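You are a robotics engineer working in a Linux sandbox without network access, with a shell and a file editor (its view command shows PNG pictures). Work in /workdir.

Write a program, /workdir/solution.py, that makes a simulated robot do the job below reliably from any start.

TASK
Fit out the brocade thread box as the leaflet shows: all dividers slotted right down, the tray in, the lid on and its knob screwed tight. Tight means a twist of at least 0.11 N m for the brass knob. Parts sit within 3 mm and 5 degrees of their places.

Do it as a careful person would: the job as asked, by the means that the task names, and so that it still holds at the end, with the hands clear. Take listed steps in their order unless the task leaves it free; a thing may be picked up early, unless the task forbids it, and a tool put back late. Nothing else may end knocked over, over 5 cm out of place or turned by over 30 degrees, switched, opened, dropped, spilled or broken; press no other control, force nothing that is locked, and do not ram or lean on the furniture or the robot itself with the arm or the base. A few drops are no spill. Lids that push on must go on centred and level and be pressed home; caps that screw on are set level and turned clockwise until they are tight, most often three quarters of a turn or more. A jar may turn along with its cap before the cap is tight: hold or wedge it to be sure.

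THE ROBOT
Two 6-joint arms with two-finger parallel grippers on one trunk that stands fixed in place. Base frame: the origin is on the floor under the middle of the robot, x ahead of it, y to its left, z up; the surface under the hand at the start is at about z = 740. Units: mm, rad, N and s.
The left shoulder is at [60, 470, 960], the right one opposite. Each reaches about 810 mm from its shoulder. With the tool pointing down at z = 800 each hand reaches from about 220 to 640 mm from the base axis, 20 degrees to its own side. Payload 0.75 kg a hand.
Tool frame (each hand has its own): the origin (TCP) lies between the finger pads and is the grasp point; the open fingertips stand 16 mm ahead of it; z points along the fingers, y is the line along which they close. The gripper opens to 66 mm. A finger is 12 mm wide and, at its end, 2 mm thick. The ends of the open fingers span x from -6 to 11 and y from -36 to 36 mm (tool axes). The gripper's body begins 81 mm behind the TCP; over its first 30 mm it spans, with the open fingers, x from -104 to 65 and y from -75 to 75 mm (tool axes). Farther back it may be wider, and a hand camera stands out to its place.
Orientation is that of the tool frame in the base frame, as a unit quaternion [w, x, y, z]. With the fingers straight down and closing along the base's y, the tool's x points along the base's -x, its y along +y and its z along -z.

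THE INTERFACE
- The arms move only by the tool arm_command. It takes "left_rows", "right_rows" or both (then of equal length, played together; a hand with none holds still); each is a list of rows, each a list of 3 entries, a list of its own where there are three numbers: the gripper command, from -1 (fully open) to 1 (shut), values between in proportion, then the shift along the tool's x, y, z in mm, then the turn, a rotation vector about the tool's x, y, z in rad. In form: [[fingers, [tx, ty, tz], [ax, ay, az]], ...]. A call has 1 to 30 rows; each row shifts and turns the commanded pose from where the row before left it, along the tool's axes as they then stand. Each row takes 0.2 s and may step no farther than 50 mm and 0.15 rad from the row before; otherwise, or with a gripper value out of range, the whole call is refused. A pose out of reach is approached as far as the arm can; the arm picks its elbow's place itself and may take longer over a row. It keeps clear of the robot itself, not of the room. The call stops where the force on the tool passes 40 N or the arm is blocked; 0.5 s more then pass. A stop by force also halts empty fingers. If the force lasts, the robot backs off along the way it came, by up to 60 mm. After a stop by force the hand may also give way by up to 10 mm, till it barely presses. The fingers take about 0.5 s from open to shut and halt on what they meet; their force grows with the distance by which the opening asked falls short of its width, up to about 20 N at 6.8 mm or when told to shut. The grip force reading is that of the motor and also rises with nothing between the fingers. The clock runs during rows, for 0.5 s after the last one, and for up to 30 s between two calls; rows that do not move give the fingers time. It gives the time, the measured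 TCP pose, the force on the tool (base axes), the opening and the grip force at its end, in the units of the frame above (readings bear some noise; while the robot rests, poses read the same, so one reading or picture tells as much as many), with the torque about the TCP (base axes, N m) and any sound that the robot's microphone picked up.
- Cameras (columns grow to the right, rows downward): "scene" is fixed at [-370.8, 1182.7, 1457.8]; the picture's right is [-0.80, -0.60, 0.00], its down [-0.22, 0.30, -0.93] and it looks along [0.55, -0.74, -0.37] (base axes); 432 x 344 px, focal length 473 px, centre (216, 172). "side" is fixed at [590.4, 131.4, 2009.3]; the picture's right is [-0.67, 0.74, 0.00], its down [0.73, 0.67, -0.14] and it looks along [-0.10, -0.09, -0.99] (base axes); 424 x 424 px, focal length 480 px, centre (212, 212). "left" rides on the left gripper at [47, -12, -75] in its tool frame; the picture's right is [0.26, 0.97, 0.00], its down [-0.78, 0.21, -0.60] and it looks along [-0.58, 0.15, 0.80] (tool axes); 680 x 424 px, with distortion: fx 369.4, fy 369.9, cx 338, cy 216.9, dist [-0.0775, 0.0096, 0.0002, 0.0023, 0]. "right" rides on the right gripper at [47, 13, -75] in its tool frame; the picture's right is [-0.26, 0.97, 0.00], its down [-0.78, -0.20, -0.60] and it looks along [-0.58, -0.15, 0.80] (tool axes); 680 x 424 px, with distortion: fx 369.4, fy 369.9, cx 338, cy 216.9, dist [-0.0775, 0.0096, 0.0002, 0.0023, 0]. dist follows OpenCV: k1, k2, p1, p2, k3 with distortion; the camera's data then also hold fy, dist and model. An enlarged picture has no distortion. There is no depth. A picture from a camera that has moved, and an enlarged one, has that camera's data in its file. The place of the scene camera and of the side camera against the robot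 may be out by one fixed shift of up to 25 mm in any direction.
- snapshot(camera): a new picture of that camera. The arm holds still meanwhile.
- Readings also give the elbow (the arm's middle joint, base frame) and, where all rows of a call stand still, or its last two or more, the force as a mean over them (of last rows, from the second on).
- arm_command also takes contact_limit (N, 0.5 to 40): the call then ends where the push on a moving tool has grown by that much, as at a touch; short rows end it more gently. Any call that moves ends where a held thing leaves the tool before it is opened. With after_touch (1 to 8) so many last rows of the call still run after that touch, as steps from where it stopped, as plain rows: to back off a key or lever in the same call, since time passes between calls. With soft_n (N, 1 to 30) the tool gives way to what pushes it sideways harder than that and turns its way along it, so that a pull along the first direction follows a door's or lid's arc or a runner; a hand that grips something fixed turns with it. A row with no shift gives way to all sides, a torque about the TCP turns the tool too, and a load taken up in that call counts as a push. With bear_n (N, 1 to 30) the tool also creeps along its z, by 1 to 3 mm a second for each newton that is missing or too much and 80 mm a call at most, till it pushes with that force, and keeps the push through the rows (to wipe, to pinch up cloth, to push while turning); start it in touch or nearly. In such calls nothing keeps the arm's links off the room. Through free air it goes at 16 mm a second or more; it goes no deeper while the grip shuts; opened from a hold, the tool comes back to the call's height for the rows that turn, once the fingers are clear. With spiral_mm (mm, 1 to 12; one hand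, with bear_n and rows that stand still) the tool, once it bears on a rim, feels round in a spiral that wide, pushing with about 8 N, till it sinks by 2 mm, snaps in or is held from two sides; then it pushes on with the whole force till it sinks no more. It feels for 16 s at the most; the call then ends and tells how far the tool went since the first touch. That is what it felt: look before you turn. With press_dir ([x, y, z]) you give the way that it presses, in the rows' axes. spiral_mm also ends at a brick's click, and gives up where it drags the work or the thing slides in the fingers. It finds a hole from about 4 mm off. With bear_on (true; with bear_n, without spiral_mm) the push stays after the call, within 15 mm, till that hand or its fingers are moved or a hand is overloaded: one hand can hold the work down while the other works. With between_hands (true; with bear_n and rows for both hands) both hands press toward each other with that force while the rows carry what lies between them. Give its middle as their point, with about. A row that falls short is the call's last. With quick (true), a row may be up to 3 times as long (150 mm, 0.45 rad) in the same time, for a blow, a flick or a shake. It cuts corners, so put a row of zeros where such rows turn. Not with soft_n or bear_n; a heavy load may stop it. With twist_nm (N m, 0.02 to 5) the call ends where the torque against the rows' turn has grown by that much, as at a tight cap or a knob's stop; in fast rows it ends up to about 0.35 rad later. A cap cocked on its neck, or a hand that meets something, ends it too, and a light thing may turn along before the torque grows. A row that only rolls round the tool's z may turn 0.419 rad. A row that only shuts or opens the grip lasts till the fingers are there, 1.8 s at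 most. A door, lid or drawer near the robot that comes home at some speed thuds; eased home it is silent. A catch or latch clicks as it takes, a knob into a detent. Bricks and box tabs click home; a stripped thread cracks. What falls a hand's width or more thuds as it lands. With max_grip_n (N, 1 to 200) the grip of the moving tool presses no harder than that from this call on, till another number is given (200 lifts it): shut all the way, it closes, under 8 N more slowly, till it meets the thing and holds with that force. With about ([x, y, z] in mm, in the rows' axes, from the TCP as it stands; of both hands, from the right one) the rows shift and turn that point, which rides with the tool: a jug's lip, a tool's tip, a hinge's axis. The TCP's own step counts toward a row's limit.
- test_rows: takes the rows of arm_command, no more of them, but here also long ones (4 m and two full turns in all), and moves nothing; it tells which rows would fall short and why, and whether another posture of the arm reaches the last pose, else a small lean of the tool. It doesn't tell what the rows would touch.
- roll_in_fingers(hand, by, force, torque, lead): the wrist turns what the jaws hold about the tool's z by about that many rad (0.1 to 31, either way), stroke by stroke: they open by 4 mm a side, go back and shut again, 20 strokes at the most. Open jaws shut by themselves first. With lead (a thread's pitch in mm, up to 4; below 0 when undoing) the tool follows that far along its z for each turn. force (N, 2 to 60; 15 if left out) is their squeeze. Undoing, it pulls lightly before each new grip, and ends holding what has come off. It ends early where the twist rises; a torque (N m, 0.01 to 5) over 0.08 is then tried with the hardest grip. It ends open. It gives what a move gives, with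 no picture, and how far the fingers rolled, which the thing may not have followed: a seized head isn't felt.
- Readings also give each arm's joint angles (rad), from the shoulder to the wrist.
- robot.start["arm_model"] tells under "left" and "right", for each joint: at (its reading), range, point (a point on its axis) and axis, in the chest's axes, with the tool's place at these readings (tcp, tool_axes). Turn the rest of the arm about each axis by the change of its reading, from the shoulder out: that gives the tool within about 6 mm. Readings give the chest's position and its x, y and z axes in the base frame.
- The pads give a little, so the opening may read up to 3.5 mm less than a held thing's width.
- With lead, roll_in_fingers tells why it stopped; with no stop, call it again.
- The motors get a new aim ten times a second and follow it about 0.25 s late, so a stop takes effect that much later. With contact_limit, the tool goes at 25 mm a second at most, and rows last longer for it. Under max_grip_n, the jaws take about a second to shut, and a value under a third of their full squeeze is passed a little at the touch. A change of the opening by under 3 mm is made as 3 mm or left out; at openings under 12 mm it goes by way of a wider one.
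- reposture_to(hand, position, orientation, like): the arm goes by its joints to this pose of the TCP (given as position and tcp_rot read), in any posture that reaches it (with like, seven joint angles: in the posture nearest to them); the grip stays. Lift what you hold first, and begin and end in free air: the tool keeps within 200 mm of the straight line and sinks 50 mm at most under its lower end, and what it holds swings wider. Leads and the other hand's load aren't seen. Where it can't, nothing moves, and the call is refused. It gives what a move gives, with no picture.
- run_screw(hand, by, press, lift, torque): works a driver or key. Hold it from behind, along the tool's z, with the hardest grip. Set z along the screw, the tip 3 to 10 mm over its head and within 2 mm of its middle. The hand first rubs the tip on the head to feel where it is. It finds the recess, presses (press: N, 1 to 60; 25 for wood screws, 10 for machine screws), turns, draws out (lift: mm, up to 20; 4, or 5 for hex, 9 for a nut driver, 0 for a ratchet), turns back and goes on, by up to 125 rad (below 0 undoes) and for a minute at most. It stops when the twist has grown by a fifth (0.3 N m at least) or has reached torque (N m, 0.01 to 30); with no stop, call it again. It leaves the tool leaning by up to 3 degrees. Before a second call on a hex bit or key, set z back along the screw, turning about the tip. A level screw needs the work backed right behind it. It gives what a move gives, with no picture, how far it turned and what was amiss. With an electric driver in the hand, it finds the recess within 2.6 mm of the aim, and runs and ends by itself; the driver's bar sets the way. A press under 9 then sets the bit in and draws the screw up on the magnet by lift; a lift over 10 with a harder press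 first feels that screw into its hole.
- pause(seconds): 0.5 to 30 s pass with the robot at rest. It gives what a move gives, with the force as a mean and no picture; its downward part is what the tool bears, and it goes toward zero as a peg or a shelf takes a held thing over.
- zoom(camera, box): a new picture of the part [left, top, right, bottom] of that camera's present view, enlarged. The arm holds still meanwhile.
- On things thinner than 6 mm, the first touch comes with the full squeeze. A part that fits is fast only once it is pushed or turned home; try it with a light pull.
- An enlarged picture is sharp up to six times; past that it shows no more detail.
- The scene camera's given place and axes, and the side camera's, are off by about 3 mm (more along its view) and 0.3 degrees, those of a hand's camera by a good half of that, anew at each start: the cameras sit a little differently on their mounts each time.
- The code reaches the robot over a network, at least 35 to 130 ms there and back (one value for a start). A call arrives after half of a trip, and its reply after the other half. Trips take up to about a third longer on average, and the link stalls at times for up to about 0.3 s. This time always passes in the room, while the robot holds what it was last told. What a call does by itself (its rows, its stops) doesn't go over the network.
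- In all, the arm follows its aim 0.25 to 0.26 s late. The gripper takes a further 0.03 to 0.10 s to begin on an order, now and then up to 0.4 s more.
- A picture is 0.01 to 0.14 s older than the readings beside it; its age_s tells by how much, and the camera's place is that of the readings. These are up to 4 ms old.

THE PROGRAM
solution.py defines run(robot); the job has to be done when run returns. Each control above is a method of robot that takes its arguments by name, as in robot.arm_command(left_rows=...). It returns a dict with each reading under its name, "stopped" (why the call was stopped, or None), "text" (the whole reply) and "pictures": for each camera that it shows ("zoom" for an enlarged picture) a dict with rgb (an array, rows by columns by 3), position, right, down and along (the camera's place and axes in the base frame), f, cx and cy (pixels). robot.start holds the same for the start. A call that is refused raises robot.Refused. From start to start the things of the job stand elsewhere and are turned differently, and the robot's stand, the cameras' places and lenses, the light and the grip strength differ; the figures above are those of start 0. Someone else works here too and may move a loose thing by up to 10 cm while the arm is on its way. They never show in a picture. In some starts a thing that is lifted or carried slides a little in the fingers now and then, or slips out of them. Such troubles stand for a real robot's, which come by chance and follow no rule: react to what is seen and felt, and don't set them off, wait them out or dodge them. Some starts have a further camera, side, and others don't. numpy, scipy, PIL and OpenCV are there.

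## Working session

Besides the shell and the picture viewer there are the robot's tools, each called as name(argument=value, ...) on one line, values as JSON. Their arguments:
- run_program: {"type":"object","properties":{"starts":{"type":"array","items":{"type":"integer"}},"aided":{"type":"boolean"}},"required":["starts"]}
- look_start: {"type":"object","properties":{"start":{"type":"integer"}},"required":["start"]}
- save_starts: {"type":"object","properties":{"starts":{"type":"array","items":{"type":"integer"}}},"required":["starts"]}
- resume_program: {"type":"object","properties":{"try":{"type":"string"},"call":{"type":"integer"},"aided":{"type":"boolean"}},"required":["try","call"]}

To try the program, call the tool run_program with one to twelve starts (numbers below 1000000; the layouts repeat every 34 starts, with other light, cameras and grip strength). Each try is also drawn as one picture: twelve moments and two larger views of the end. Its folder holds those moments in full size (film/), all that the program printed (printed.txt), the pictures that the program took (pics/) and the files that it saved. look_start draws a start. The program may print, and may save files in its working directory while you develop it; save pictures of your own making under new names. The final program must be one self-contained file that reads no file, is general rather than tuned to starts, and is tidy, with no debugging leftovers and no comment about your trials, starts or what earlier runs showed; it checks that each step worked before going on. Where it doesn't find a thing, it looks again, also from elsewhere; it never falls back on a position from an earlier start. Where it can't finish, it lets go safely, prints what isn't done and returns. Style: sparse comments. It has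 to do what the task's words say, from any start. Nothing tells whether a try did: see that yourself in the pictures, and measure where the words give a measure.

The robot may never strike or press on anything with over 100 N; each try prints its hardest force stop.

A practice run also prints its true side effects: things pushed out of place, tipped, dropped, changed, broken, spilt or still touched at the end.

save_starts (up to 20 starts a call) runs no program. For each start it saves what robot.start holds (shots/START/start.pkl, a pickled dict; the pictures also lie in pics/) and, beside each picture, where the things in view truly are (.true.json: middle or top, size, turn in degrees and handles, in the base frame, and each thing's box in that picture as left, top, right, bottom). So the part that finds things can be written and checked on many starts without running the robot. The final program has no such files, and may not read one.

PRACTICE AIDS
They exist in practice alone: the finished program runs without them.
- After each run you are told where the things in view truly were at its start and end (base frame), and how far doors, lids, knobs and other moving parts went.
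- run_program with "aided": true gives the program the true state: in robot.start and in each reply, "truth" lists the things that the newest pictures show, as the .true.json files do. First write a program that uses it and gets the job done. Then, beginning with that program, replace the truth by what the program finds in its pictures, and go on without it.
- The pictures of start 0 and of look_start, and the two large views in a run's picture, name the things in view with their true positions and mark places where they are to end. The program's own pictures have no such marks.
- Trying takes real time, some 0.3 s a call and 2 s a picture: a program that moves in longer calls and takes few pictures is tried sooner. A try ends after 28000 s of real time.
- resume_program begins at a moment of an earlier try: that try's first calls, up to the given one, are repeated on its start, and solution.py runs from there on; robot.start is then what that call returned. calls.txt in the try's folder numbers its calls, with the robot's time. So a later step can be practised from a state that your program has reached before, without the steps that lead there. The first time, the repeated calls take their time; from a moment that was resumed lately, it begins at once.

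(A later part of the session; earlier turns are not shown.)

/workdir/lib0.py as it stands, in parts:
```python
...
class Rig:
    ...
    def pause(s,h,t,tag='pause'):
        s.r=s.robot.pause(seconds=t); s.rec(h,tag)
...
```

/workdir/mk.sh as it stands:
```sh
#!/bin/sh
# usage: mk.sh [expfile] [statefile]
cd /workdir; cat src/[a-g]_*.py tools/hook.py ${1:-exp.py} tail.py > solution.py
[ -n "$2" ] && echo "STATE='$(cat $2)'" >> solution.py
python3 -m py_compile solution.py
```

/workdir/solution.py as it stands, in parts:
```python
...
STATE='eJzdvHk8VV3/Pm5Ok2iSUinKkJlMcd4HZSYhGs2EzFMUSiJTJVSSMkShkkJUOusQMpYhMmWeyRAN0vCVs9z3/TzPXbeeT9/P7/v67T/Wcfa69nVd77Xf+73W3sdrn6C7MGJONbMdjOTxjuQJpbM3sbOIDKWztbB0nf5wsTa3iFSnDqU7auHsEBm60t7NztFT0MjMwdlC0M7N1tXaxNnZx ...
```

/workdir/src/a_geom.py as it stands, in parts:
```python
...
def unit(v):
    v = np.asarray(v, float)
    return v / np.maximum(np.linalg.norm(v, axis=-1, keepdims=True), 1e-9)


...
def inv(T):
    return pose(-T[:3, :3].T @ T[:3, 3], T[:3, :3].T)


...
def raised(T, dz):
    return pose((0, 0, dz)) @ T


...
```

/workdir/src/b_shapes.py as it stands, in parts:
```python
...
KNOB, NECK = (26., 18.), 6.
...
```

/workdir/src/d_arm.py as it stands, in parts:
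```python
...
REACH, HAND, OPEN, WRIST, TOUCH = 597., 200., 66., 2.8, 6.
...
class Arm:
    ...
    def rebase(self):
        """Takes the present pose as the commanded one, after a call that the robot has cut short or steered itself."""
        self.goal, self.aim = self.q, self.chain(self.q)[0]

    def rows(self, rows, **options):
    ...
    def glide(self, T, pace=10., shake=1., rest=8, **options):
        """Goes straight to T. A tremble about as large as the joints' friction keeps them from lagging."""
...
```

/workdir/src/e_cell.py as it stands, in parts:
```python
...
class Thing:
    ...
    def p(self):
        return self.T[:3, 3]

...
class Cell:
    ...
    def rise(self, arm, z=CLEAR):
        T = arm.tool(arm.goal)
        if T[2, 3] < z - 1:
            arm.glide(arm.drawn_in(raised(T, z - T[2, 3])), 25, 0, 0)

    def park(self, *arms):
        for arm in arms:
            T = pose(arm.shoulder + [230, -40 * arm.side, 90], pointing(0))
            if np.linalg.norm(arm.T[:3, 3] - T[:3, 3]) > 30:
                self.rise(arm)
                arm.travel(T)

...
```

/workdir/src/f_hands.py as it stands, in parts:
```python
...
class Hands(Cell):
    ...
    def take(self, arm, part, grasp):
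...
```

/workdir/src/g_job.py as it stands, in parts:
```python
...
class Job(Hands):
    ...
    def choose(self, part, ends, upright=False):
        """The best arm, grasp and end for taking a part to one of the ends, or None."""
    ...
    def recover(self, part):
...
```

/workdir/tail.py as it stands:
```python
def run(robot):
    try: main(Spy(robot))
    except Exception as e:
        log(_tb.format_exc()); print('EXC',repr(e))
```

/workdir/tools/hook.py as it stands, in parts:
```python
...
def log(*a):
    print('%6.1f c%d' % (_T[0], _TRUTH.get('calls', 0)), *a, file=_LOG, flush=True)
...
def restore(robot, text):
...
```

```bash
cd /workdir && cat exp.py; cat > exp_kdrop.py <<'EOF'
def knob_truth(c):
    for cam in ('scene', 'right', 'left'):
        t = [a for a in c.robot.snapshot(camera=cam).get('truth') or [] if a['name'] == 'brass knob']
        if t: return t[0]
def main(robot):
    c = restore(robot, STATE)
    for a in c.arms: a.__dict__.setdefault('gentle', False)
    rng = np.random.default_rng(1)
    knob = c.knob
    for h, v in ((50, 0), (80, 0), (110, 0), (140, 0), (60, 12), (100, 12), (140, 12), (140, 25), (140, 25)):
        arm, grasp, i = c.choose(knob, knob.T[None], True) or c.choose(knob, knob.T[None])
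        home = knob.T
        c.park(arm.mate)
        c.take(arm, knob, grasp)
        T = raised(home, h) @ inv(knob.rel)
        step = unit((np.array([400., -170., 0]) - home[:3, 3]) * [1, 1, 0]) * v
        arm.glide(T, 15)
        arm.load = None; arm.width = KNOB[0] + 5
        arm.rows([np.r_[arm.aim[:3, :3].T @ step, 0, 0, 0]] * 4); arm.rebase()
        arm.width = OPEN; c.rise(arm); c.robot.pause(seconds=3)
        t = knob_truth(c)
        log('KDROP', h, v, np.round(T[:3, 3]), t)
        print(h, v, t and (t['centre'], t['tilt']))
        if not t or t['tilt'] > 10: break
        c.recover(knob)
EOF
./mk.sh exp_kdrop.py runs/049_start163/state0520.b64 && echo ok
```

```text
main = run
ok
```

resume_program(try="049_start163", call=520, aided=true)

```text
start 163: the program ran to its end; ended at 1182 s after 67 calls; force stops 0; side effects: none; picture: runs/064_start163/film.png
truly, at the start (base frame, mm): low divider middle [315.0, 250.0, 757.0], turned -90.0 degrees; cross divider middle [355.0, 250.0, 766.0], turned -90.0 degrees; low divider middle [395.0, 250.0, 757.0], turned -90.0 degrees; cross divider middle [435.0, 250.0, 766.0], turned -90.0 degrees; long divider middle [475.0, 250.0, 766.0], turned -90.0 degrees; low divider middle [515.0, 250.0, 757.0], turned -90.0 degrees; cross divider middle [555.0, 250.0, 766.0], turned -90.0 degrees; long divider middle [595.0, 250.0, 766.0], turned -90.0 degrees; lift-out tray middle [365.0, -270.0, 759.0], turned -87.0 degrees; brocade lid middle [545.0, -270.0, 768.0], turned -92.0 degrees; brass knob middle [297.0, -133.0, 755.0], turned 143.0 degrees; brocade thread box middle [475.0, -10.0, 785.0], turned -90.0 degrees; cartonnage board middle [455.0, -10.0, 749.0], turned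 -90.0 degrees
truly, at the end (base frame, mm): low divider middle [330.0, -29.0, 804.0], turned -12.0 degrees; low divider middle [339.0, 17.0, 804.0], turned -12.0 degrees; low divider middle [348.0, 63.0, 804.0], turned -11.0 degrees; lift-out tray middle [339.0, 17.0, 803.0], turned -101.0 degrees; brocade lid middle [338.0, 18.0, 828.0], turned -101.0 degrees; brass knob middle [262.0, -96.0, 753.0], turned -55.0 degrees; brocade thread box middle [338.0, 17.0, 785.0], turned -101.0 degrees; cartonnage board middle [458.0, -10.0, 749.0], turned -90.0 degrees
50 0 ([296.0, -133.0, 755.0], 0)
80 0 ([296.0, -133.0, 755.0], 0)
110 0 ([262.0, -96.0, 753.0], 156)
```

```bash
cd /workdir && ls runs | tail -3 && grep -E "KDROP|TEXT" runs/064_start163/log.txt | cut -c1-420; diff -rq src src_v9; cp -r src src_v10
```

```text
062_start160
063_start163
064_start163
1095.0 c538 KDROP 50 0 [ 299. -131.  817.] {'name': 'brass knob', 'centre': [296.0, -133.0, 755.0], 'size': [26.0, 26.0, 18.0], 'yaw': 141.0, 'tilt': 0, 'foot_top_z': [746.0, 764.0]}
1140.0 c563 KDROP 80 0 [ 298. -131.  847.] {'name': 'brass knob', 'centre': [296.0, -133.0, 755.0], 'size': [26.0, 26.0, 18.0], 'yaw': 141.0, 'tilt': 0, 'foot_top_z': [746.0, 764.0]}
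1176.9 c584 TEXT arm_command heard: thud
1181.8 c587 KDROP 110 0 [ 297. -132.  876.] {'name': 'brass knob', 'centre': [262.0, -96.0, 753.0], 'size': [26.0, 26.0, 18.0], 'yaw': -55.0, 'tilt': 156, 'foot_top_z': [738.0, 769.0]}
Files src/a_geom.py and src_v9/a_geom.py differ
Files src/b_shapes.py and src_v9/b_shapes.py differ
Files src/c_vision.py and src_v9/c_vision.py differ
Files src/d_arm.py and src_v9/d_arm.py differ
Files src/e_cell.py and src_v9/e_cell.py differ
Files src/f_hands.py and src_v9/f_hands.py differ
Files src/g_job.py and src_v9/g_job.py differ
```

View /workdir/runs/064_start163/film.png

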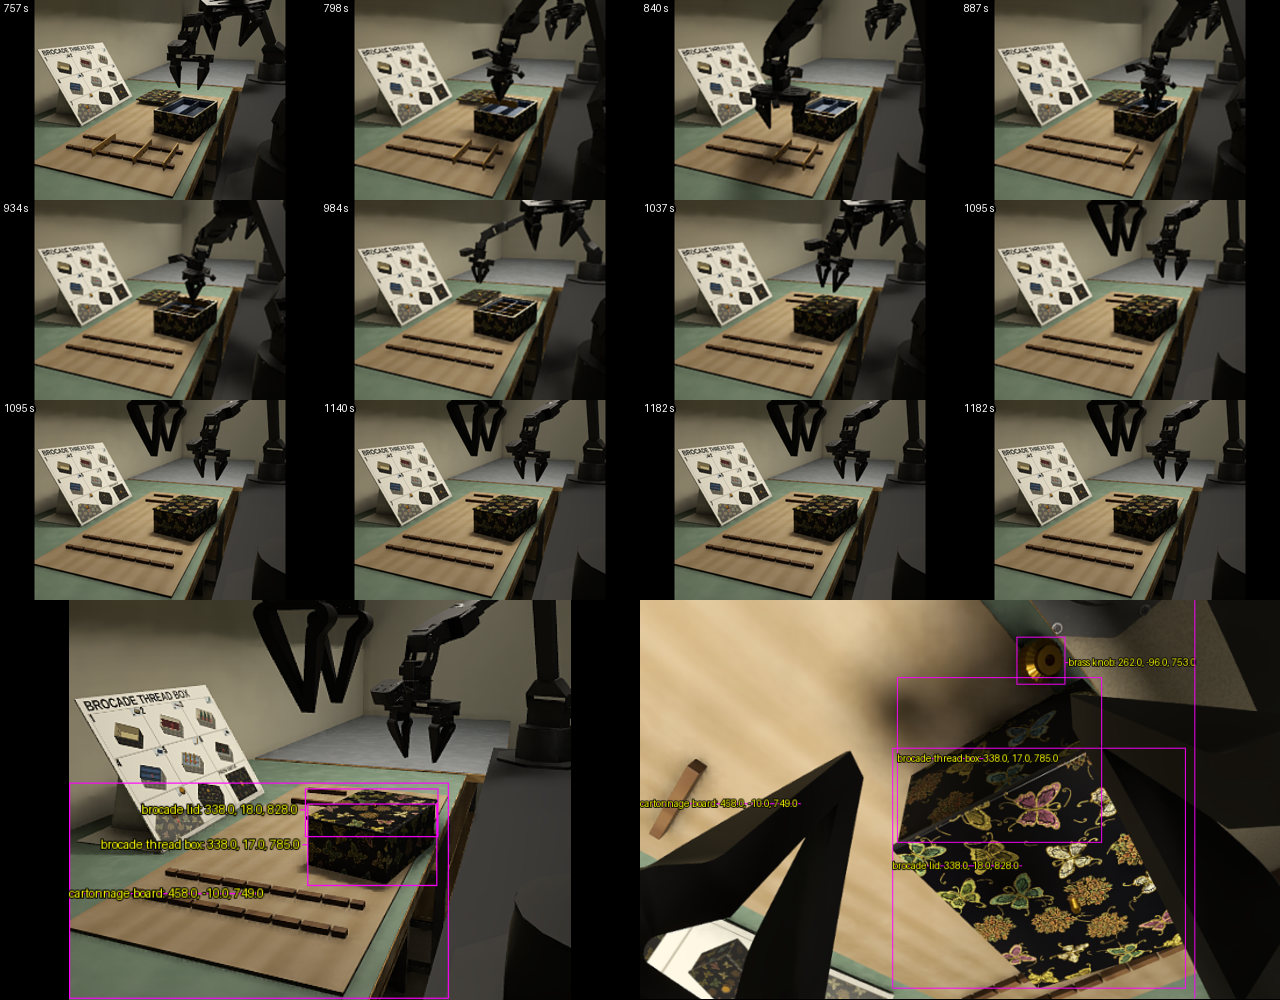

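```bash
cd /workdir && cat exp.py && ./mk.sh exp.py && tail -12 solution.py && df -h /workdir | tail -1 && du -sh runs
```

```text
main = run
def tilt_of(T): return np.degrees(np.arccos(np.clip(T[2, 2], -1, 1)))
def truly(c, part, s):
    if _TRUTH.get('now'):
        t = [a for cam in ('scene', 'left') for a in c.robot.snapshot(camera=cam).get('truth') or [] if a['name'].startswith(part.kind)]
        if t:
            a = min(t, key=lambda a: np.linalg.norm(a['centre'] - part.middle))
            log('TRULY', s, part.kind, 'est-true', np.round(part.middle - a['centre'], 1), 'tilt %.0f/%s' % (tilt_of(part.T), a['tilt']), 'z', a['centre'][2])
main = run
def run(robot):
    try: main(Spy(robot))
    except Exception as e:
        log(_tb.format_exc()); print('EXC',repr(e))
/dev/vda        252G  4.1G   78G   6% /
2.6G	runs
```

run_program(starts=[164,165,166,167,168,169,170,171,172,173,174,175], aided=true)

```text
start 164: the program ran to its end; ended at 1392 s after 686 calls; force stops 0; side effects: none; picture: runs/065_start164/film.png
truly, at the start (base frame, mm): low divider middle [315.0, 350.0, 757.0], turned -90.0 degrees; cross divider middle [355.0, 350.0, 766.0], turned -90.0 degrees; low divider middle [395.0, 350.0, 757.0], turned -90.0 degrees; cross divider middle [435.0, 350.0, 766.0], turned -90.0 degrees; long divider middle [475.0, 350.0, 766.0], turned -90.0 degrees; low divider middle [515.0, 350.0, 757.0], turned -90.0 degrees; cross divider middle [555.0, 350.0, 766.0], turned -90.0 degrees; long divider middle [595.0, 350.0, 766.0], turned -90.0 degrees; lift-out tray middle [365.0, -170.0, 759.0], turned -87.0 degrees; brocade lid middle [545.0, -170.0, 768.0], turned -92.0 degrees; brass knob middle [286.0, 6.0, 755.0],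 turned -95.0 degrees; brocade thread box middle [475.0, 90.0, 785.0], turned -90.0 degrees; cartonnage board middle [455.0, 90.0, 749.0], turned -90.0 degrees; thread box leaflet middle [769.0, 12.0, 873.0], turned -91.0 degrees
truly, at the end (base frame, mm): low divider middle [336.0, -13.0, 805.0], turned -180.0 degrees; cross divider middle [336.0, -13.0, 770.0], turned -180.0 degrees; low divider middle [336.0, 34.0, 804.0], turned 0.0 degrees; cross divider middle [336.0, 34.0, 770.0], turned 0.0 degrees; long divider middle [314.0, 35.0, 770.0], turned -90.0 degrees; low divider middle [335.0, 81.0, 804.0], turned 0.0 degrees; cross divider middle [336.0, 81.0, 770.0], turned 0.0 degrees; long divider middle [357.0, 35.0, 770.0], turned -90.0 degrees; lift-out tray middle [335.0, 34.0, 803.0], turned -90.0 degrees; brocade lid middle [336.0, 34.0, 828.0], turned -91.0 degrees; brass knob middle [336.0, 34.0, 838.0], turned 172.0 degrees
All parts are fitted and the knob is tight.

start 165: the program ran to its end; ended at 1455 s after 736 calls; force stops 0; side effects: none; picture: runs/065_start165/film.png
truly, at the start (base frame, mm): low divider middle [365.0, 150.0, 757.0], turned -90.0 degrees; cross divider middle [405.0, 150.0, 766.0], turned -90.0 degrees; low divider middle [445.0, 150.0, 757.0], turned -90.0 degrees; cross divider middle [485.0, 150.0, 766.0], turned -90.0 degrees; long divider middle [525.0, 150.0, 766.0], turned -90.0 degrees; low divider middle [565.0, 150.0, 757.0], turned -90.0 degrees; cross divider middle [605.0, 150.0, 766.0], turned -90.0 degrees; long divider middle [645.0, 150.0, 766.0], turned -90.0 degrees; lift-out tray middle [415.0, -370.0, 759.0], turned -87.0 degrees; brocade lid middle [595.0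, -370.0, 768.0], turned -92.0 degrees; brass knob middle [371.0, -228.0, 755.0], turned -2.0 degrees; brocade thread box middle [525.0, -110.0, 785.0], turned -90.0 degrees; cartonnage board middle [505.0, -110.0, 749.0], turned -90.0 degrees
truly, at the end (base frame, mm): low divider middle [350.0, -108.0, 804.0], turned -25.0 degrees; cross divider middle [350.0, -108.0, 770.0], turned -25.0 degrees; low divider middle [370.0, -66.0, 804.0], turned -25.0 degrees; cross divider middle [370.0, -65.0, 770.0], turned -25.0 degrees; long divider middle [350.0, -56.0, 770.0], turned -115.0 degrees; low divider middle [390.0, -23.0, 804.0], turned -25.0 degrees; cross divider middle [390.0, -23.0, 770.0], turned -25.0 degrees; long divider middle [389.0, -74.0, 770.0], turned -115.0 degrees; lift-out tray middle [370.0, -65.0, 803.0], turned 65.0 degrees; brocade lid middle [369.0, -64.0, 828.0], turned -115.0 degrees; brass knob middle [406.0, -77.0, 838.0], turned 84.0 degrees
Looking for the knob again: a part slipped out of the right hand.
Stopped: the knob was not found
Not fitted: knob

start 166: the program ran to its end; ended at 1422 s after 728 calls; force stops 0; side effects: none; picture: runs/065_start166/film.png
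truly, at the start (base frame, mm): low divider middle [365.0, 250.0, 757.0], turned -90.0 degrees; cross divider middle [405.0, 250.0, 766.0], turned -90.0 degrees; low divider middle [445.0, 250.0, 757.0], turned -90.0 degrees; cross divider middle [485.0, 250.0, 766.0], turned -90.0 degrees; long divider middle [525.0, 250.0, 766.0], turned -90.0 degrees; low divider middle [565.0, 250.0, 757.0], turned -90.0 degrees; cross divider middle [605.0, 250.0, 766.0], turned -90.0 degrees; long divider middle [645.0, 250.0, 766.0], turned -90.0 degrees; lift-out tray middle [398.0, -361.0, 759.0], turned 103.0 degrees; brocade lid middle [595.0, -270.0, 768.0], turned -92.0 degrees; brass knob middle [334.0, -128.0, 755.0], turned 92.0 degrees; brocade thread box middle [525.0, -10.0, 785.0], turned -90.0 degrees; cartonnage board middle [505.0, -10.0, 749.0], turned -90.0 degrees
truly, at the end (base frame, mm): low divider middle [366.0, -15.0, 804.0], turned -24.0 degrees; cross divider middle [365.0, -16.0, 770.0], turned -24.0 degrees; low divider middle [384.0, 27.0, 804.0], turned -24.0 degrees; cross divider middle [383.0, 27.0, 770.0], turned -24.0 degrees; long divider middle [364.0, 35.0, 770.0], turned -114.0 degrees; low divider middle [403.0, 70.0, 804.0], turned -24.0 degrees; cross divider middle [402.0, 70.0, 770.0], turned -24.0 degrees; long divider middle [403.0, 18.0, 770.0], turned -114.0 degrees; lift-out tray middle [384.0, 28.0, 803.0], turned 66.0 degrees; brocade lid middle [384.0, 27.0, 828.0], turned -114.0 degrees; brass knob middle [384.0, 27.0, 838.0], turned -127.0 degrees
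All parts are fitted and the knob is tight.

start 167: the program ran to its end; ended at 1404 s after 706 calls; force stops 0; side effects: none; picture: runs/065_start167/film.png
truly, at the start (base frame, mm): low divider middle [365.0, 250.0, 757.0], turned -90.0 degrees; cross divider middle [405.0, 250.0, 766.0], turned -90.0 degrees; low divider middle [445.0, 250.0, 757.0], turned -90.0 degrees; cross divider middle [485.0, 250.0, 766.0], turned -90.0 degrees; long divider middle [525.0, 250.0, 766.0], turned -90.0 degrees; low divider middle [565.0, 250.0, 757.0], turned -90.0 degrees; cross divider middle [605.0, 250.0, 766.0], turned -90.0 degrees; long divider middle [645.0, 250.0, 766.0], turned -90.0 degrees; lift-out tray middle [415.0, -270.0, 759.0], turned -87.0 degrees; brocade lid middle [595.0, -270.0, 768.0], turned -92.0 degrees; brass knob middle [362.0, -100.0, 755.0], turned 83.0 degrees; brocade thread box middle [525.0, -10.0, 785.0], turned -90.0 degrees; cartonnage board middle [505.0, -10.0, 749.0], turned -90.0 degrees
truly, at the end (base frame, mm): low divider middle [364.0, 9.0, 804.0], turned -15.0 degrees; cross divider middle [363.0, 9.0, 770.0], turned -17.0 degrees; low divider middle [379.0, 53.0, 804.0], turned -18.0 degrees; cross divider middle [378.0, 53.0, 770.0], turned -17.0 degrees; long divider middle [357.0, 60.0, 770.0], turned -108.0 degrees; low divider middle [393.0, 99.0, 804.0], turned -18.0 degrees; cross divider middle [392.0, 98.0, 770.0], turned -17.0 degrees; long divider middle [398.0, 47.0, 770.0], turned -108.0 degrees; lift-out tray middle [378.0, 54.0, 803.0], turned -108.0 degrees; brocade lid middle [378.0, 54.0, 828.0], turned -108.0 degrees; brass knob middle [378.0, 54.0, 838.0], turned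 -61.0 degrees
All parts are fitted and the knob is tight.

start 168: the program ran to its end; ended at 1420 s after 726 calls; force stops 0; side effects: none; picture: runs/065_start168/film.png
truly, at the start (base frame, mm): low divider middle [465.0, 300.0, 757.0], turned -90.0 degrees; cross divider middle [505.0, 300.0, 766.0], turned -90.0 degrees; low divider middle [545.0, 300.0, 757.0], turned -90.0 degrees; cross divider middle [585.0, 300.0, 766.0], turned -90.0 degrees; long divider middle [625.0, 300.0, 766.0], turned -90.0 degrees; low divider middle [665.0, 300.0, 757.0], turned -90.0 degrees; cross divider middle [705.0, 300.0, 766.0], turned -90.0 degrees; long divider middle [745.0, 300.0, 766.0], turned -90.0 degrees; lift-out tray middle [487.0, -277.0, 759.0], turned 78.0 degrees; brocade lid middle [695.0, -220.0, 768.0], turned -92.0 degrees; brass knob middle [452.0, -20.0, 755.0], turned 140.0 degrees; brocade thread box middle [625.0, 40.0, 785.0], turned -90.0 degrees; cartonnage board middle [605.0, 40.0, 749.0], turned -90.0 degrees
truly, at the end (base frame, mm): low divider middle [458.0, -40.0, 804.0], turned 156.0 degrees; cross divider middle [457.0, -40.0, 770.0], turned 156.0 degrees; low divider middle [478.0, 3.0, 804.0], turned -25.0 degrees; cross divider middle [476.0, 3.0, 770.0], turned -24.0 degrees; long divider middle [457.0, 12.0, 770.0], turned -114.0 degrees; low divider middle [497.0, 46.0, 804.0], turned -25.0 degrees; cross divider middle [495.0, 46.0, 770.0], turned -24.0 degrees; long divider middle [496.0, -6.0, 770.0], turned -114.0 degrees; lift-out tray middle [477.0, 3.0, 803.0], turned 66.0 degrees; brocade lid middle [476.0, 3.0, 828.0], turned -115.0 degrees; brass knob middle [476.0, 3.0, 838.0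], turned -38.0 degrees
All parts are fitted and the knob is tight.

start 169: the program ran to its end; ended at 1293 s after 677 calls; force stops 0; side effects: none; picture: runs/065_start169/film.png
truly, at the start (base frame, mm): low divider middle [315.0, 250.0, 757.0], turned -90.0 degrees; cross divider middle [355.0, 250.0, 766.0], turned -90.0 degrees; low divider middle [395.0, 250.0, 757.0], turned -90.0 degrees; cross divider middle [435.0, 250.0, 766.0], turned -90.0 degrees; long divider middle [475.0, 250.0, 766.0], turned -90.0 degrees; low divider middle [515.0, 250.0, 757.0], turned -90.0 degrees; cross divider middle [555.0, 250.0, 766.0], turned -90.0 degrees; long divider middle [595.0, 250.0, 766.0], turned -90.0 degrees; lift-out tray middle [349.0, -290.0, 759.0], turned -69.0 degrees; brocade lid middle [545.0, -270.0, 768.0], turned -92.0 degrees; brass knob middle [301.0, -143.0, 755.0], turned 19.0 degrees; brocade thread box middle [475.0, -10.0, 785.0], turned -90.0 degrees; cartonnage board middle [455.0, -10.0, 749.0], turned -90.0 degrees
truly, at the end (base frame, mm): low divider middle [327.0, -25.0, 804.0], turned -24.0 degrees; cross divider middle [325.0, -26.0, 770.0], turned -24.0 degrees; low divider middle [346.0, 18.0, 804.0], turned -25.0 degrees; cross divider middle [345.0, 17.0, 770.0], turned -24.0 degrees; long divider middle [325.0, 26.0, 770.0], turned -114.0 degrees; low divider middle [365.0, 61.0, 804.0], turned -24.0 degrees; cross divider middle [364.0, 60.0, 770.0], turned -24.0 degrees; long divider middle [364.0, 8.0, 770.0], turned -114.0 degrees; lift-out tray middle [346.0, 18.0, 803.0], turned 66.0 degrees; brocade lid middle [345.0, 18.0, 828.0], turned -114.0 degrees; brass knob middle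 [346.0, -24.0, 838.0], turned -89.0 degrees
Looking for the knob again: a part slipped out of the right hand.
Stopped: the knob was not found
Not fitted: knob

start 170: the program ran to its end; ended at 1439 s after 737 calls; force stops 0; side effects: none; picture: runs/065_start170/film.png
truly, at the start (base frame, mm): low divider middle [365.0, 200.0, 757.0], turned -90.0 degrees; cross divider middle [405.0, 200.0, 766.0], turned -90.0 degrees; low divider middle [445.0, 200.0, 757.0], turned -90.0 degrees; cross divider middle [485.0, 200.0, 766.0], turned -90.0 degrees; long divider middle [525.0, 200.0, 766.0], turned -90.0 degrees; low divider middle [565.0, 200.0, 757.0], turned -90.0 degrees; cross divider middle [605.0, 200.0, 766.0], turned -90.0 degrees; long divider middle [645.0, 200.0, 766.0], turned -90.0 degrees; lift-out tray middle [394.0, -393.0, 759.0], turned -69.0 degrees; brocade lid middle [595.0, -320.0, 768.0], turned -92.0 degrees; brass knob middle [336.0, -106.0, 755.0], turned -170.0 degrees; brocade thread box middle [525.0, -60.0, 785.0], turned -90.0 degrees; cartonnage board middle [505.0, -60.0, 749.0], turned -90.0 degrees
truly, at the end (base frame, mm): low divider middle [364.0, -57.0, 804.0], turned -25.0 degrees; cross divider middle [364.0, -57.0, 770.0], turned -24.0 degrees; low divider middle [384.0, -14.0, 804.0], turned -25.0 degrees; cross divider middle [383.0, -15.0, 770.0], turned -24.0 degrees; long divider middle [364.0, -6.0, 770.0], turned -115.0 degrees; low divider middle [404.0, 29.0, 804.0], turned -26.0 degrees; cross divider middle [403.0, 28.0, 770.0], turned -24.0 degrees; long divider middle [403.0, -23.0, 770.0], turned -115.0 degrees; lift-out tray middle [384.0, -14.0, 803.0], turned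 -115.0 degrees; brocade lid middle [383.0, -15.0, 828.0], turned -116.0 degrees; brass knob middle [383.0, -15.0, 838.0], turned 85.0 degrees
All parts are fitted and the knob is tight.

start 171: the program ran to its end; ended at 1433 s after 737 calls; force stops 0; side effects: none; picture: runs/065_start171/film.png
truly, at the start (base frame, mm): low divider middle [415.0, 300.0, 757.0], turned -90.0 degrees; cross divider middle [455.0, 300.0, 766.0], turned -90.0 degrees; low divider middle [495.0, 300.0, 757.0], turned -90.0 degrees; cross divider middle [535.0, 300.0, 766.0], turned -90.0 degrees; long divider middle [575.0, 300.0, 766.0], turned -90.0 degrees; low divider middle [615.0, 300.0, 757.0], turned -90.0 degrees; cross divider middle [655.0, 300.0, 766.0], turned -90.0 degrees; long divider middle [695.0, 300.0, 766.0], turned -90.0 degrees; lift-out tray middle [465.0, -220.0, 759.0], turned -87.0 degrees; brocade lid middle [645.0, -220.0, 768.0], turned -92.0 degrees; brass knob middle [414.0, -85.0, 755.0], turned 132.0 degrees; brocade thread box middle [575.0, 40.0, 785.0], turned -90.0 degrees; cartonnage board middle [555.0, 40.0, 749.0], turned -90.0 degrees
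truly, at the end (base frame, mm): low divider middle [416.0, 36.0, 804.0], turned -23.0 degrees; cross divider middle [416.0, 36.0, 770.0], turned -22.0 degrees; low divider middle [433.0, 79.0, 804.0], turned -23.0 degrees; cross divider middle [434.0, 80.0, 770.0], turned -22.0 degrees; long divider middle [414.0, 88.0, 770.0], turned -112.0 degrees; low divider middle [451.0, 123.0, 804.0], turned -22.0 degrees; cross divider middle [452.0, 123.0, 770.0], turned -22.0 degrees; long divider middle [454.0, 71.0, 770.0], turned -112.0 degrees; lift-out tray middle [434.0, 79.0, 803.0], turned -112.0 degrees; brocade lid middle [434.0, 79.0, 828.0], turned -113.0 degrees; brass knob middle [434.0, 79.0, 838.0], turned -59.0 degrees
All parts are fitted and the knob is tight.

start 172: the program ran to its end; ended at 1561 s after 785 calls; force stops 0; side effects: none; picture: runs/065_start172/film.png
truly, at the start (base frame, mm): low divider middle [465.0, 350.0, 757.0], turned -90.0 degrees; cross divider middle [505.0, 350.0, 766.0], turned -90.0 degrees; low divider middle [545.0, 350.0, 757.0], turned -90.0 degrees; cross divider middle [585.0, 350.0, 766.0], turned -90.0 degrees; long divider middle [625.0, 350.0, 766.0], turned -90.0 degrees; low divider middle [665.0, 350.0, 757.0], turned -90.0 degrees; cross divider middle [705.0, 350.0, 766.0], turned -90.0 degrees; long divider middle [745.0, 350.0, 766.0], turned -90.0 degrees; lift-out tray middle [519.0, -245.0, 759.0], turned -102.0 degrees; brocade lid middle [695.0, -170.0, 768.0], turned -92.0 degrees; brass knob middle [416.0, -33.0, 755.0], turned 21.0 degrees; brocade thread box middle [625.0, 90.0, 785.0], turned -90.0 degrees; cartonnage board middle [605.0, 90.0, 749.0], turned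 -90.0 degrees
truly, at the end (base frame, mm): low divider middle [458.0, -15.0, 804.0], turned 152.0 degrees; cross divider middle [457.0, -14.0, 770.0], turned 154.0 degrees; low divider middle [479.0, 27.0, 804.0], turned -27.0 degrees; cross divider middle [478.0, 28.0, 770.0], turned -26.0 degrees; long divider middle [458.0, 37.0, 770.0], turned -116.0 degrees; low divider middle [499.0, 69.0, 805.0], turned -28.0 degrees; cross divider middle [498.0, 70.0, 770.0], turned -26.0 degrees; long divider middle [497.0, 18.0, 770.0], turned -116.0 degrees; lift-out tray middle [478.0, 28.0, 803.0], turned -116.0 degrees; brocade lid middle [478.0, 28.0, 828.0], turned -117.0 degrees; brass knob middle [478.0, 28.0, 838.0], turned -92.0 degrees
All parts are fitted and the knob is tight.

start 173: the program ran to its end; ended at 1483 s after 755 calls; force stops 0; side effects: none; picture: runs/065_start173/film.png
truly, at the start (base frame, mm): low divider middle [365.0, 250.0, 757.0], turned -90.0 degrees; cross divider middle [405.0, 250.0, 766.0], turned -90.0 degrees; low divider middle [445.0, 250.0, 757.0], turned -90.0 degrees; cross divider middle [485.0, 250.0, 766.0], turned -90.0 degrees; long divider middle [525.0, 250.0, 766.0], turned -90.0 degrees; low divider middle [565.0, 250.0, 757.0], turned -90.0 degrees; cross divider middle [605.0, 250.0, 766.0], turned -90.0 degrees; long divider middle [645.0, 250.0, 766.0], turned -90.0 degrees; lift-out tray middle [422.0, -227.0, 759.0], turned 80.0 degrees; brocade lid middle [595.0, -270.0, 768.0], turned -92.0 degrees; brass knob middle [341.0, -65.0, 755.0], turned -89.0 degrees; brocade thread box middle [525.0, -10.0, 785.0], turned -90.0 degrees; cartonnage board middle [505.0,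 -10.0, 749.0], turned -90.0 degrees
truly, at the end (base frame, mm): low divider middle [358.0, -39.0, 804.0], turned -26.0 degrees; cross divider middle [357.0, -39.0, 770.0], turned -25.0 degrees; low divider middle [378.0, 3.0, 804.0], turned -26.0 degrees; cross divider middle [377.0, 3.0, 770.0], turned -25.0 degrees; long divider middle [358.0, 12.0, 770.0], turned -115.0 degrees; low divider middle [399.0, 46.0, 804.0], turned -25.0 degrees; cross divider middle [397.0, 46.0, 770.0], turned -25.0 degrees; long divider middle [397.0, -6.0, 770.0], turned -115.0 degrees; lift-out tray middle [378.0, 4.0, 803.0], turned 65.0 degrees; brocade lid middle [377.0, 4.0, 828.0], turned -116.0 degrees; brass knob middle [377.0, 4.0, 838.0], turned 176.0 degrees
All parts are fitted and the knob is tight.

start 174: the program ran to its end; ended at 1446 s after 712 calls; force stops 0; side effects: none; picture: runs/065_start174/film.png
truly, at the start (base frame, mm): low divider middle [365.0, 250.0, 757.0], turned -90.0 degrees; cross divider middle [405.0, 250.0, 766.0], turned -90.0 degrees; low divider middle [445.0, 250.0, 757.0], turned -90.0 degrees; cross divider middle [485.0, 250.0, 766.0], turned -90.0 degrees; long divider middle [525.0, 250.0, 766.0], turned -90.0 degrees; low divider middle [565.0, 250.0, 757.0], turned -90.0 degrees; cross divider middle [605.0, 250.0, 766.0], turned -90.0 degrees; long divider middle [645.0, 250.0, 766.0], turned -90.0 degrees; lift-out tray middle [415.0, -270.0, 759.0], turned -87.0 degrees; brocade lid middle [595.0, -270.0, 768.0], turned -92.0 degrees; brass knob middle [335.0, -95.0, 755.0], turned -24.0 degrees; brocade thread box middle [525.0, -10.0, 785.0], turned -90.0 degrees; cartonnage board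 middle [505.0, -10.0, 749.0], turned -90.0 degrees
truly, at the end (base frame, mm): low divider middle [399.0, 1.0, 804.0], turned -2.0 degrees; cross divider middle [398.0, 1.0, 770.0], turned 0.0 degrees; low divider middle [399.0, 48.0, 804.0], turned -2.0 degrees; cross divider middle [398.0, 48.0, 770.0], turned 0.0 degrees; long divider middle [377.0, 48.0, 770.0], turned -90.0 degrees; low divider middle [399.0, 94.0, 805.0], turned -3.0 degrees; cross divider middle [399.0, 95.0, 770.0], turned 0.0 degrees; long divider middle [420.0, 48.0, 770.0], turned -90.0 degrees; lift-out tray middle [399.0, 48.0, 803.0], turned -90.0 degrees; brocade lid middle [398.0, 48.0, 828.0], turned -91.0 degrees; brass knob middle [398.0, 48.0, 838.0], turned -155.0 degrees
All parts are fitted and the knob is tight.

start 175: the program ran to its end; ended at 1788 s after 879 calls; force stops 0; side effects: none; picture: runs/065_start175/film.png
truly, at the start (base frame, mm): low divider middle [465.0, 300.0, 757.0], turned -90.0 degrees; cross divider middle [505.0, 300.0, 766.0], turned -90.0 degrees; low divider middle [545.0, 300.0, 757.0], turned -90.0 degrees; cross divider middle [585.0, 300.0, 766.0], turned -90.0 degrees; long divider middle [625.0, 300.0, 766.0], turned -90.0 degrees; low divider middle [665.0, 300.0, 757.0], turned -90.0 degrees; cross divider middle [705.0, 300.0, 766.0], turned -90.0 degrees; long divider middle [745.0, 300.0, 766.0], turned -90.0 degrees; lift-out tray middle [515.0, -220.0, 759.0], turned -87.0 degrees; brocade lid middle [695.0, -220.0, 768.0], turned -92.0 degrees; brass knob middle [466.0, -52.0, 755.0], turned -17.0 degrees; brocade thread box middle [625.0, 40.0, 785.0], turned -90.0 degrees; cartonnage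 board middle [605.0, 40.0, 749.0], turned -90.0 degrees
truly, at the end (base frame, mm): low divider middle [443.0, -24.0, 805.0], turned 163.0 degrees; cross divider middle [443.0, -25.0, 770.0], turned 163.0 degrees; low divider middle [457.0, 20.0, 804.0], turned -18.0 degrees; cross divider middle [457.0, 20.0, 770.0], turned -17.0 degrees; long divider middle [436.0, 26.0, 770.0], turned -107.0 degrees; low divider middle [470.0, 65.0, 804.0], turned -17.0 degrees; cross divider middle [471.0, 65.0, 770.0], turned -17.0 degrees; long divider middle [477.0, 13.0, 770.0], turned -107.0 degrees; lift-out tray middle [457.0, 20.0, 803.0], turned -107.0 degrees; brocade lid middle [457.0, 18.0, 828.0], turned -107.0 degrees; brass knob middle [457.0, 18.0, 838.0], turned 101.0 degrees
All parts are fitted and the knob is tight.
```

```bash
cd /workdir && for r in 065_start165 065_start169; do echo == $r; grep -v "  fit" runs/$r/log.txt | grep -B22 -A2 "LOST a part" | cut -c1-190; done; grep -h "LEANS tidied" runs/065_*/log.txt | cut -c8-
```

```text
== 065_start165
1188.6 c583 LID? [0.7 0.6] [315.3 -43.5 744.5] yaw 69.1 tilt 0.0 [317.1 -47.  742.7] yaw 69.2 tilt 0.0
1188.6 c583 CHECKPOINT 583 knob
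1188.6 c584 LEANS knob [0, 0, 0] [0, 0, 0] [0, 0] [0] [0]
1188.6 c584 ===== knob right cost 1.5 lean 0
1200.5 c592    settle 0 [4.5 7.1 0.8] [ 0.8 -0.6  0.4] [-0.3 -0.2 -0.4]
1203.1 c593    settle 1 [ 0.8  2.4 -0. ] [ 0.3 -0.2  0.1] [1.  0.7 0.1]
1205.8 c594    settle 2 [0.1 0.4 0.5] [0.  0.  0.1] [ 0.1  0.  -0.2]
1208.8 c595    settle 0 [0.3 0.8 0.3] [0.  0.1 0.4] [-0.3  0.9 -0.6]
1208.8 c595 at grasp [-0.8  0.3 -0.3] [-0.1  0.1 -0.4]
1209.7 c596 shut 24.5 [ 0.1  0.9 -0.4]
1212.3 c597 lift 24.5 [-0.4 -0.2 -0.2] [ 0.1 -0.1 -0.1] [-0.3  0.2 -0.6]
1220.6 c601    settle 0 [ 1.5 -2.  -2. ] [-0.6 -0.3 -0. ] [ 0.7  2.8 -0.5]
1223.7 c602    settle 0 [ 0.6 -1.4 -0.1] [-0.2 -0.1 -0.3] [ 1.3  0.7 -1. ]
1226.2 c603    settle 1 [ 0.9  0.2 -0.1] [-0.  -0.1  0.2] [ 0.4  0.9 -0.8]
1231.4 c606 KNOB stood [-16.9 -30.4   1.1] t0.8 [1.  1.9 5. ] 24.5 true (array([-14., -33.,  10.]), 0, [316.0, -43.0, 828.0], 0)
1236.0 c609    settle 0 [ 0.3 -1.1 -0.7] [-0.1 -0.2 -0.2] [-1.  -2.1 -0.8]
1238.6 c610    settle 1 [-0.2 -0.4 -0.5] [-0.2  0.1  0.3] [ 0.3 -0.4 -0.8]
1239.6 c611 pinch 24.1 [-0.1 -0.   0.3] [-0.1  0.1 -0.3]
1244.3 c614    settle 0 [-0.2  0.  -0.1] [-0.1  0.1 -0. ] [-1.3 -1.7 -1.2]
1245.3 c615 pinch 24.1 [0.3 0.7 0.3] [-0.2 -0.   0. ]
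1250.9 c617    settle 0 [-0.5  0.4 -1.1] [0.  0.2 0. ] [ 0.8 -0.3 -1.1]
1255.0 c621 STOPPED arm_command stopped in row 4 (right hand): the held thing left the tool; the commanded pose is now the measured one
1255.0 c621 LOST a part slipped out of the right hand
1417.4 c718 Traceback (most recent call last):
  File "solution.py", line 1958, in retry
== 065_start169
1037.6 c533 LID? [ 0.8 -3.4] [340.6  13.5 744.3] yaw 65.0 tilt 0.0 [339.9  11.1 746.2] yaw 65.1 tilt 0.0
1037.6 c533 CHECKPOINT 533 knob
1037.6 c534 LEANS knob [0, 0, 0] [0, 0, 0] [0, 0] [0] [0]
1037.6 c534 ===== knob right cost 3.6 lean 0
1049.5 c542    settle 0 [5.5 4.9 0.1] [ 0.8 -0.6  0.3] [ 2.7  1.4 -0.3]
1052.0 c543    settle 1 [0.9 0.4 0.7] [0.1 0.1 0.3] [-1.  -1.1  0.3]
1055.0 c544    settle 0 [1.  1.3 0.1] [ 0.2  0.1 -0.1] [-0.7 -1.4  0. ]
1055.0 c544 at grasp [-1.6  0.2 -0.1] [-0.2 -0.1  0.1]
1056.0 c545 shut 24.9 [-0.5 -0.4  0.3]
1058.7 c546 lift 24.9 [-3.   1.1  0.9] [-0.3 -0.2 -0.3] [ 1.7  2.  -1. ]
1067.0 c550    settle 0 [-0.4  0.5 -1.9] [-0.2 -0.1  0.2] [0.7 2.2 0.3]
1070.0 c551    settle 0 [-0.4 -0.7 -1.5] [-0.3  0.   0.2] [-1.6 -1.6 -2.1]
1075.1 c554 KNOB stood [-19.6 -33.4  -1.5] t0.2 [ 0.  -2.2  0.8] 24.9 true (array([-19., -36.,  10.]), 0, [345.0, 18.0, 828.0], 0)
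1079.6 c557    settle 0 [ 0.8 -0.7  1.6] [-0.2 -0.2  0.1] [-2.6 -3.5 -1.2]
1082.2 c558    settle 1 [-0.3  0.5 -3. ] [ 0.4  0.3 -0.2] [1.8 2.1 0. ]
1084.7 c559    settle 2 [-0.3  0.2  1.5] [ 0.2 -0.1 -0. ] [-0.4 -0.3 -0.2]
1087.3 c560    settle 3 [-0.4 -0.3  0.3] [-0.2 -0.1  0.1] [ 0.6  0.7 -0.6]
1088.2 c561 pinch 25.1 [ 0.5  0.2 -0.4] [ 0.2  0.1 -0.1]
1093.1 c564    settle 0 [0.4 0.6 0.6] [ 0.2  0.1 -0.2] [1.6 1.2 0. ]
1094.0 c565 pinch 25.1 [-0.   0.8 -0.6] [-0.1  0.2  0.2]
1099.8 c567    settle 0 [-0.7 -1.  -0.1] [-0.3  0.1  0.1] [-2.5 -2.7 -2.2]
1104.3 c571 STOPPED arm_command stopped in row 4 (right hand): the held thing left the tool; the commanded pose is now the measured one
1104.3 c571 LOST a part slipped out of the right hand
1290.0 c675 Traceback (most recent call last):
  File "solution.py", line 1958, in retry
c686 LEANS tidied [3, 0, 0] [0, 0, 0] [0, 0] [0] [0]
c736 LEANS tidied [0, 0, 0] [0, 0, 0] [0, 0] [0] [0]
c728 LEANS tidied [0, 1, 0] [0, 0, 0] [0, 0] [0] [0]
c706 LEANS tidied [0, 0, 0] [0, 0, 0] [0, 0] [0] [0]
c726 LEANS tidied [0, 0, 0] [0, 0, 0] [0, 0] [0] [0]
c677 LEANS tidied [0, 0, 0] [0, 0, 0] [0, 0] [0] [0]
c737 LEANS tidied [0, 0, 1] [0, 0, 0] [0, 0] [0] [0]
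c737 LEANS tidied [0, 1, 0] [0, 0, 0] [0, 0] [0] [0]
c785 LEANS tidied [0, 0, 2] [0, 0, 0] [0, 0] [0] [0]
c755 LEANS tidied [0, 0, 1] [0, 0, 0] [0, 0] [0] [0]
c712 LEANS tidied [0, 0, 6] [0, 1, 2] [0, 0] [0] [0]
c879 LEANS tidied [2, 0, 0] [1, 1, 1] [0, 0] [0] [0]
```

```bash
cd /workdir && for r in 065_start165 065_start169; do echo == $r; grep -A2000 "LOST a part" runs/$r/log.txt | grep "fit v.* knob" | python3 -c "
import sys,re,collections
best=collections.OrderedDict()
for l in sys.stdin:
    w=l.split(); key=(w[1],w[3]); sc=w[5].split('/')
    m=re.search(r'\[([^\]]*)\] yaw (\S+) tilt (\S+)',l); p=[float(x) for x in m.group(1).split()]
    t=re.search(r'true \[([^\]]*)\]',l)
    best.setdefault(key,[])
    if t:
        t=[float(x) for x in t.group(1).split(',')]
        if abs(p[0]-t[0])<20 and abs(p[1]-t[1])<20: best[key].append((float(sc[0]),sc[1],sc[2],p,t))
for k,v in best.items(): print(k, len(v), max(v) if v else '')
"; done; cat tools/raw.py
```

```text
== 065_start165
('c624', 'v113') 1 (0.83, '29', '34', [350.3, -56.4, 825.3], [355.0, -53.0])
('c627', 'v114') 1 (0.68, '31', '34', [350.4, -55.2, 825.8], [355.0, -53.0])
('c630', 'v115') 2 (0.71, '19', '24', [350.7, -56.9, 824.8], [355.0, -53.0])
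('c633', 'v116') 2 (0.81, '33', '34', [349.7, -56.3, 826.3], [355.0, -53.0])
('c636', 'v117') 1 (0.7, '30', '34', [350.7, -52.6, 823.7], [355.0, -53.0])
('c639', 'v118') 1 (0.67, '29', '34', [350.8, -55.4, 826.0], [355.0, -53.0])
('c643', 'v119') 2 (0.72, '31', '34', [350.7, -54.3, 826.6], [355.0, -53.0])
('c646', 'v120') 1 (0.72, '25', '28', [352.1, -60.8, 821.2], [355.0, -53.0])
('c649', 'v121') 2 (0.77, '29', '34', [350.9, -59.2, 824.5], [355.0, -53.0])
('c653', 'v122') 1 (0.77, '31', '34', [351.4, -55.0, 824.6], [355.0, -53.0])
('c656', 'v123') 3 (0.62, '31', '34', [352.6, -55.5, 823.7], [355.0, -53.0])
('c659', 'v124') 1 (0.69, '30', '34', [351.3, -54.7, 824.7], [355.0, -53.0])
('c662', 'v125') 2 (0.58, '27', '34', [351.8, -55.1, 824.7], [355.0, -53.0])
('c665', 'v126') 1 (0.67, '30', '34', [350.4, -55.4, 825.6], [355.0, -53.0])
('c668', 'v127') 1 (0.67, '28', '34', [350.1, -53.8, 823.3], [355.0, -53.0])
('c671', 'v128') 1 (0.73, '32', '34', [350.5, -55.1, 825.9], [355.0, -53.0])
('c674', 'v129') 0 
('c678', 'v130') 3 (0.72, '20', '24', [350.2, -54.1, 825.9], [355.0, -53.0])
('c681', 'v131') 0 
('c684', 'v132') 1 (0.0, '0', '0', [368.0, -48.0, 825.6], [355.0, -53.0])
('c688', 'v133') 1 (0.67, '27', '34', [350.1, -55.2, 825.5], [355.0, -53.0])
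('c691', 'v134') 1 (0.81, '19', '22', [351.0, -55.1, 825.4], [355.0, -53.0])
('c694', 'v135') 2 (0.54, '11', '15', [348.5, -56.4, 825.2], [355.0, -53.0])
('c697', 'v136') 1 (0.82, '32', '34', [350.2, -55.6, 824.9], [355.0, -53.0])
('c700', 'v137') 2 (0.69, '13', '15', [364.0, -72.1, 825.5], [355.0, -53.0])
('c704', 'v138') 0 
('c708', 'v139') 0 
('c712', 'v140') 1 (0.74, '33', '34', [351.7, -58.1, 824.0], [355.0, -53.0])
('c715', 'v141') 1 (0.6, '28', '34', [349.0, -50.8, 826.1], [355.0, -53.0])
('c718', 'v142') 0 
== 065_start169
('c575', 'v097') 1 (0.78, '33', '34', [339.8, -25.6, 825.5], [346.0, -24.0])
('c578', 'v098') 1 (0.72, '30', '34', [339.4, -24.1, 827.2], [346.0, -24.0])
('c582', 'v099') 2 (0.77, '33', '34', [341.1, -28.8, 825.1], [346.0, -24.0])
('c585', 'v100') 1 (0.76, '33', '34', [340.2, -28.5, 825.3], [346.0, -24.0])
('c589', 'v101') 1 (0.64, '29', '34', [339.5, -26.2, 825.7], [346.0, -24.0])
('c593', 'v102') 1 (0.67, '29', '34', [340.2, -27.4, 826.0], [346.0, -24.0])
('c597', 'v103') 1 (0.71, '29', '34', [338.5, -23.8, 827.8], [346.0, -24.0])
('c600', 'v104') 2 (0.75, '31', '34', [340.6, -24.4, 826.4], [346.0, -24.0])
('c603', 'v105') 1 (0.82, '33', '34', [339.2, -25.3, 824.7], [346.0, -24.0])
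('c606', 'v106') 0 
('c609', 'v107') 3 (0.64, '27', '34', [339.8, -22.0, 828.5], [346.0, -24.0])
('c612', 'v108') 2 (0.76, '21', '24', [339.3, -24.7, 827.0], [346.0, -24.0])
('c615', 'v109') 1 (0.77, '34', '34', [340.0, -27.1, 825.6], [346.0, -24.0])
('c619', 'v110') 1 (0.83, '29', '29', [341.4, -27.7, 825.8], [346.0, -24.0])
('c622', 'v111') 1 (0.73, '32', '34', [339.7, -28.3, 827.0], [346.0, -24.0])
('c626', 'v112') 1 (0.66, '30', '34', [339.9, -26.1, 825.0], [346.0, -24.0])
('c630', 'v113') 0 
('c634', 'v114') 2 (0.87, '18', '18', [340.3, -26.0, 828.0], [346.0, -24.0])
('c637', 'v115') 0 
('c640', 'v116') 1 (0.65, '30', '34', [339.9, -23.2, 827.8], [346.0, -24.0])
('c643', 'v117') 0 
('c646', 'v118') 3 (0.66, '27', '34', [341.0, -25.7, 824.9], [346.0, -24.0])
('c649', 'v119') 2 (0.65, '26', '34', [339.3, -24.7, 826.9], [346.0, -24.0])
('c653', 'v120') 1 (0.86, '16', '16', [338.5, -27.4, 827.0], [346.0, -24.0])
('c656', 'v121') 0 
('c659', 'v122') 1 (0.54, '22', '34', [340.2, -28.8, 824.6], [346.0, -24.0])
('c662', 'v123') 0 
('c666', 'v124') 0 
('c669', 'v125') 1 (0.65, '29', '34', [341.2, -24.6, 824.6], [346.0, -24.0])
('c672', 'v126') 0 
('c675', 'v127') 0 
import pickle, cv2, numpy as np, sys
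ims=[]
for n in sys.argv[2:]:
    d=pickle.load(open(f'{sys.argv[1]}/v{int(n):03d}.pkl','rb')); im=cv2.imdecode(d['pic']['rgb'],1)[:,:,::-1]
    ims.append(cv2.resize(im,(600,374)))
while len(ims)%2: ims.append(ims[0]*0)
cv2.imwrite('/tmp/m.png',np.vstack([np.hstack(ims[i:i+2]) for i in range(0,len(ims),2)]))
```

```bash
cd /workdir && for r in runs/065_*; do echo $r; grep -h "LEANS" $r/log.txt | cut -c8- | sed 's/\] \[.*/]/' | tr '\n' ' '; echo; done; python3 tools/raw.py runs/065_start165 112 113 114 116; cp /tmp/m.png /tmp/m1.png;  python3 tools/raw.py runs/065_start169 96 97 98 99
```

```text
runs/065_start164
c484 LEANS lid [0, 1, 0] c528 LEANS knob [0, 0, 0] c599 LEANS caught [0, 0, 0] c684 LEANS end [3, 0, 0] c686 LEANS tidied [3, 0, 0] 
runs/065_start165
c545 LEANS lid [0, 0, 0] c584 LEANS knob [0, 0, 0] c736 LEANS tidied [0, 0, 0] 
runs/065_start166
c495 LEANS lid [1, 1, 0] c534 LEANS knob [1, 1, 0] c621 LEANS caught [0, 1, 0] c710 LEANS end [0, 1, 0] c728 LEANS tidied [0, 1, 0] 
runs/065_start167
c498 LEANS lid [1, 0, 0] c540 LEANS knob [0, 0, 0] c614 LEANS caught [0, 0, 0] c690 LEANS end [0, 0, 0] c706 LEANS tidied [0, 0, 0] 
runs/065_start168
c508 LEANS lid [0, 0, 0] c547 LEANS knob [0, 0, 0] c621 LEANS caught [0, 0, 0] c707 LEANS end [0, 0, 0] c726 LEANS tidied [0, 0, 0] 
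runs/065_start169
c493 LEANS lid [0, 0, 0] c534 LEANS knob [0, 0, 0] c677 LEANS tidied [0, 0, 0] 
runs/065_start170
c519 LEANS lid [0, 0, 1] c558 LEANS knob [0, 0, 1] c633 LEANS caught [0, 0, 1] c720 LEANS end [0, 0, 1] c737 LEANS tidied [0, 0, 1] 
runs/065_start171
c521 LEANS lid [0, 1, 0] c563 LEANS knob [0, 1, 0] c635 LEANS caught [0, 1, 0] c718 LEANS end [0, 1, 0] c737 LEANS tidied [0, 1, 0] 
runs/065_start172
c565 LEANS lid [1, 0, 0] c607 LEANS knob [1, 0, 0] c682 LEANS caught [1, 0, 0] c765 LEANS end [0, 0, 0] c785 LEANS tidied [0, 0, 2] 
runs/065_start173
c527 LEANS lid [0, 0, 1] c566 LEANS knob [0, 0, 1] c639 LEANS caught [0, 0, 1] c739 LEANS end [0, 0, 1] c755 LEANS tidied [0, 0, 1] 
runs/065_start174
c496 LEANS lid [0, 0, 0] c537 LEANS knob [0, 0, 0] c608 LEANS caught [0, 0, 0] c695 LEANS end [0, 0, 6] c712 LEANS tidied [0, 0, 6] 
runs/065_start175
c517 LEANS lid [0, 0, 0] c556 LEANS knob [0, 0, 0] c650 LEANS caught [0, 0, 0] c859 LEANS end [2, 0, 0] c879 LEANS tidied [2, 0, 0] 
```

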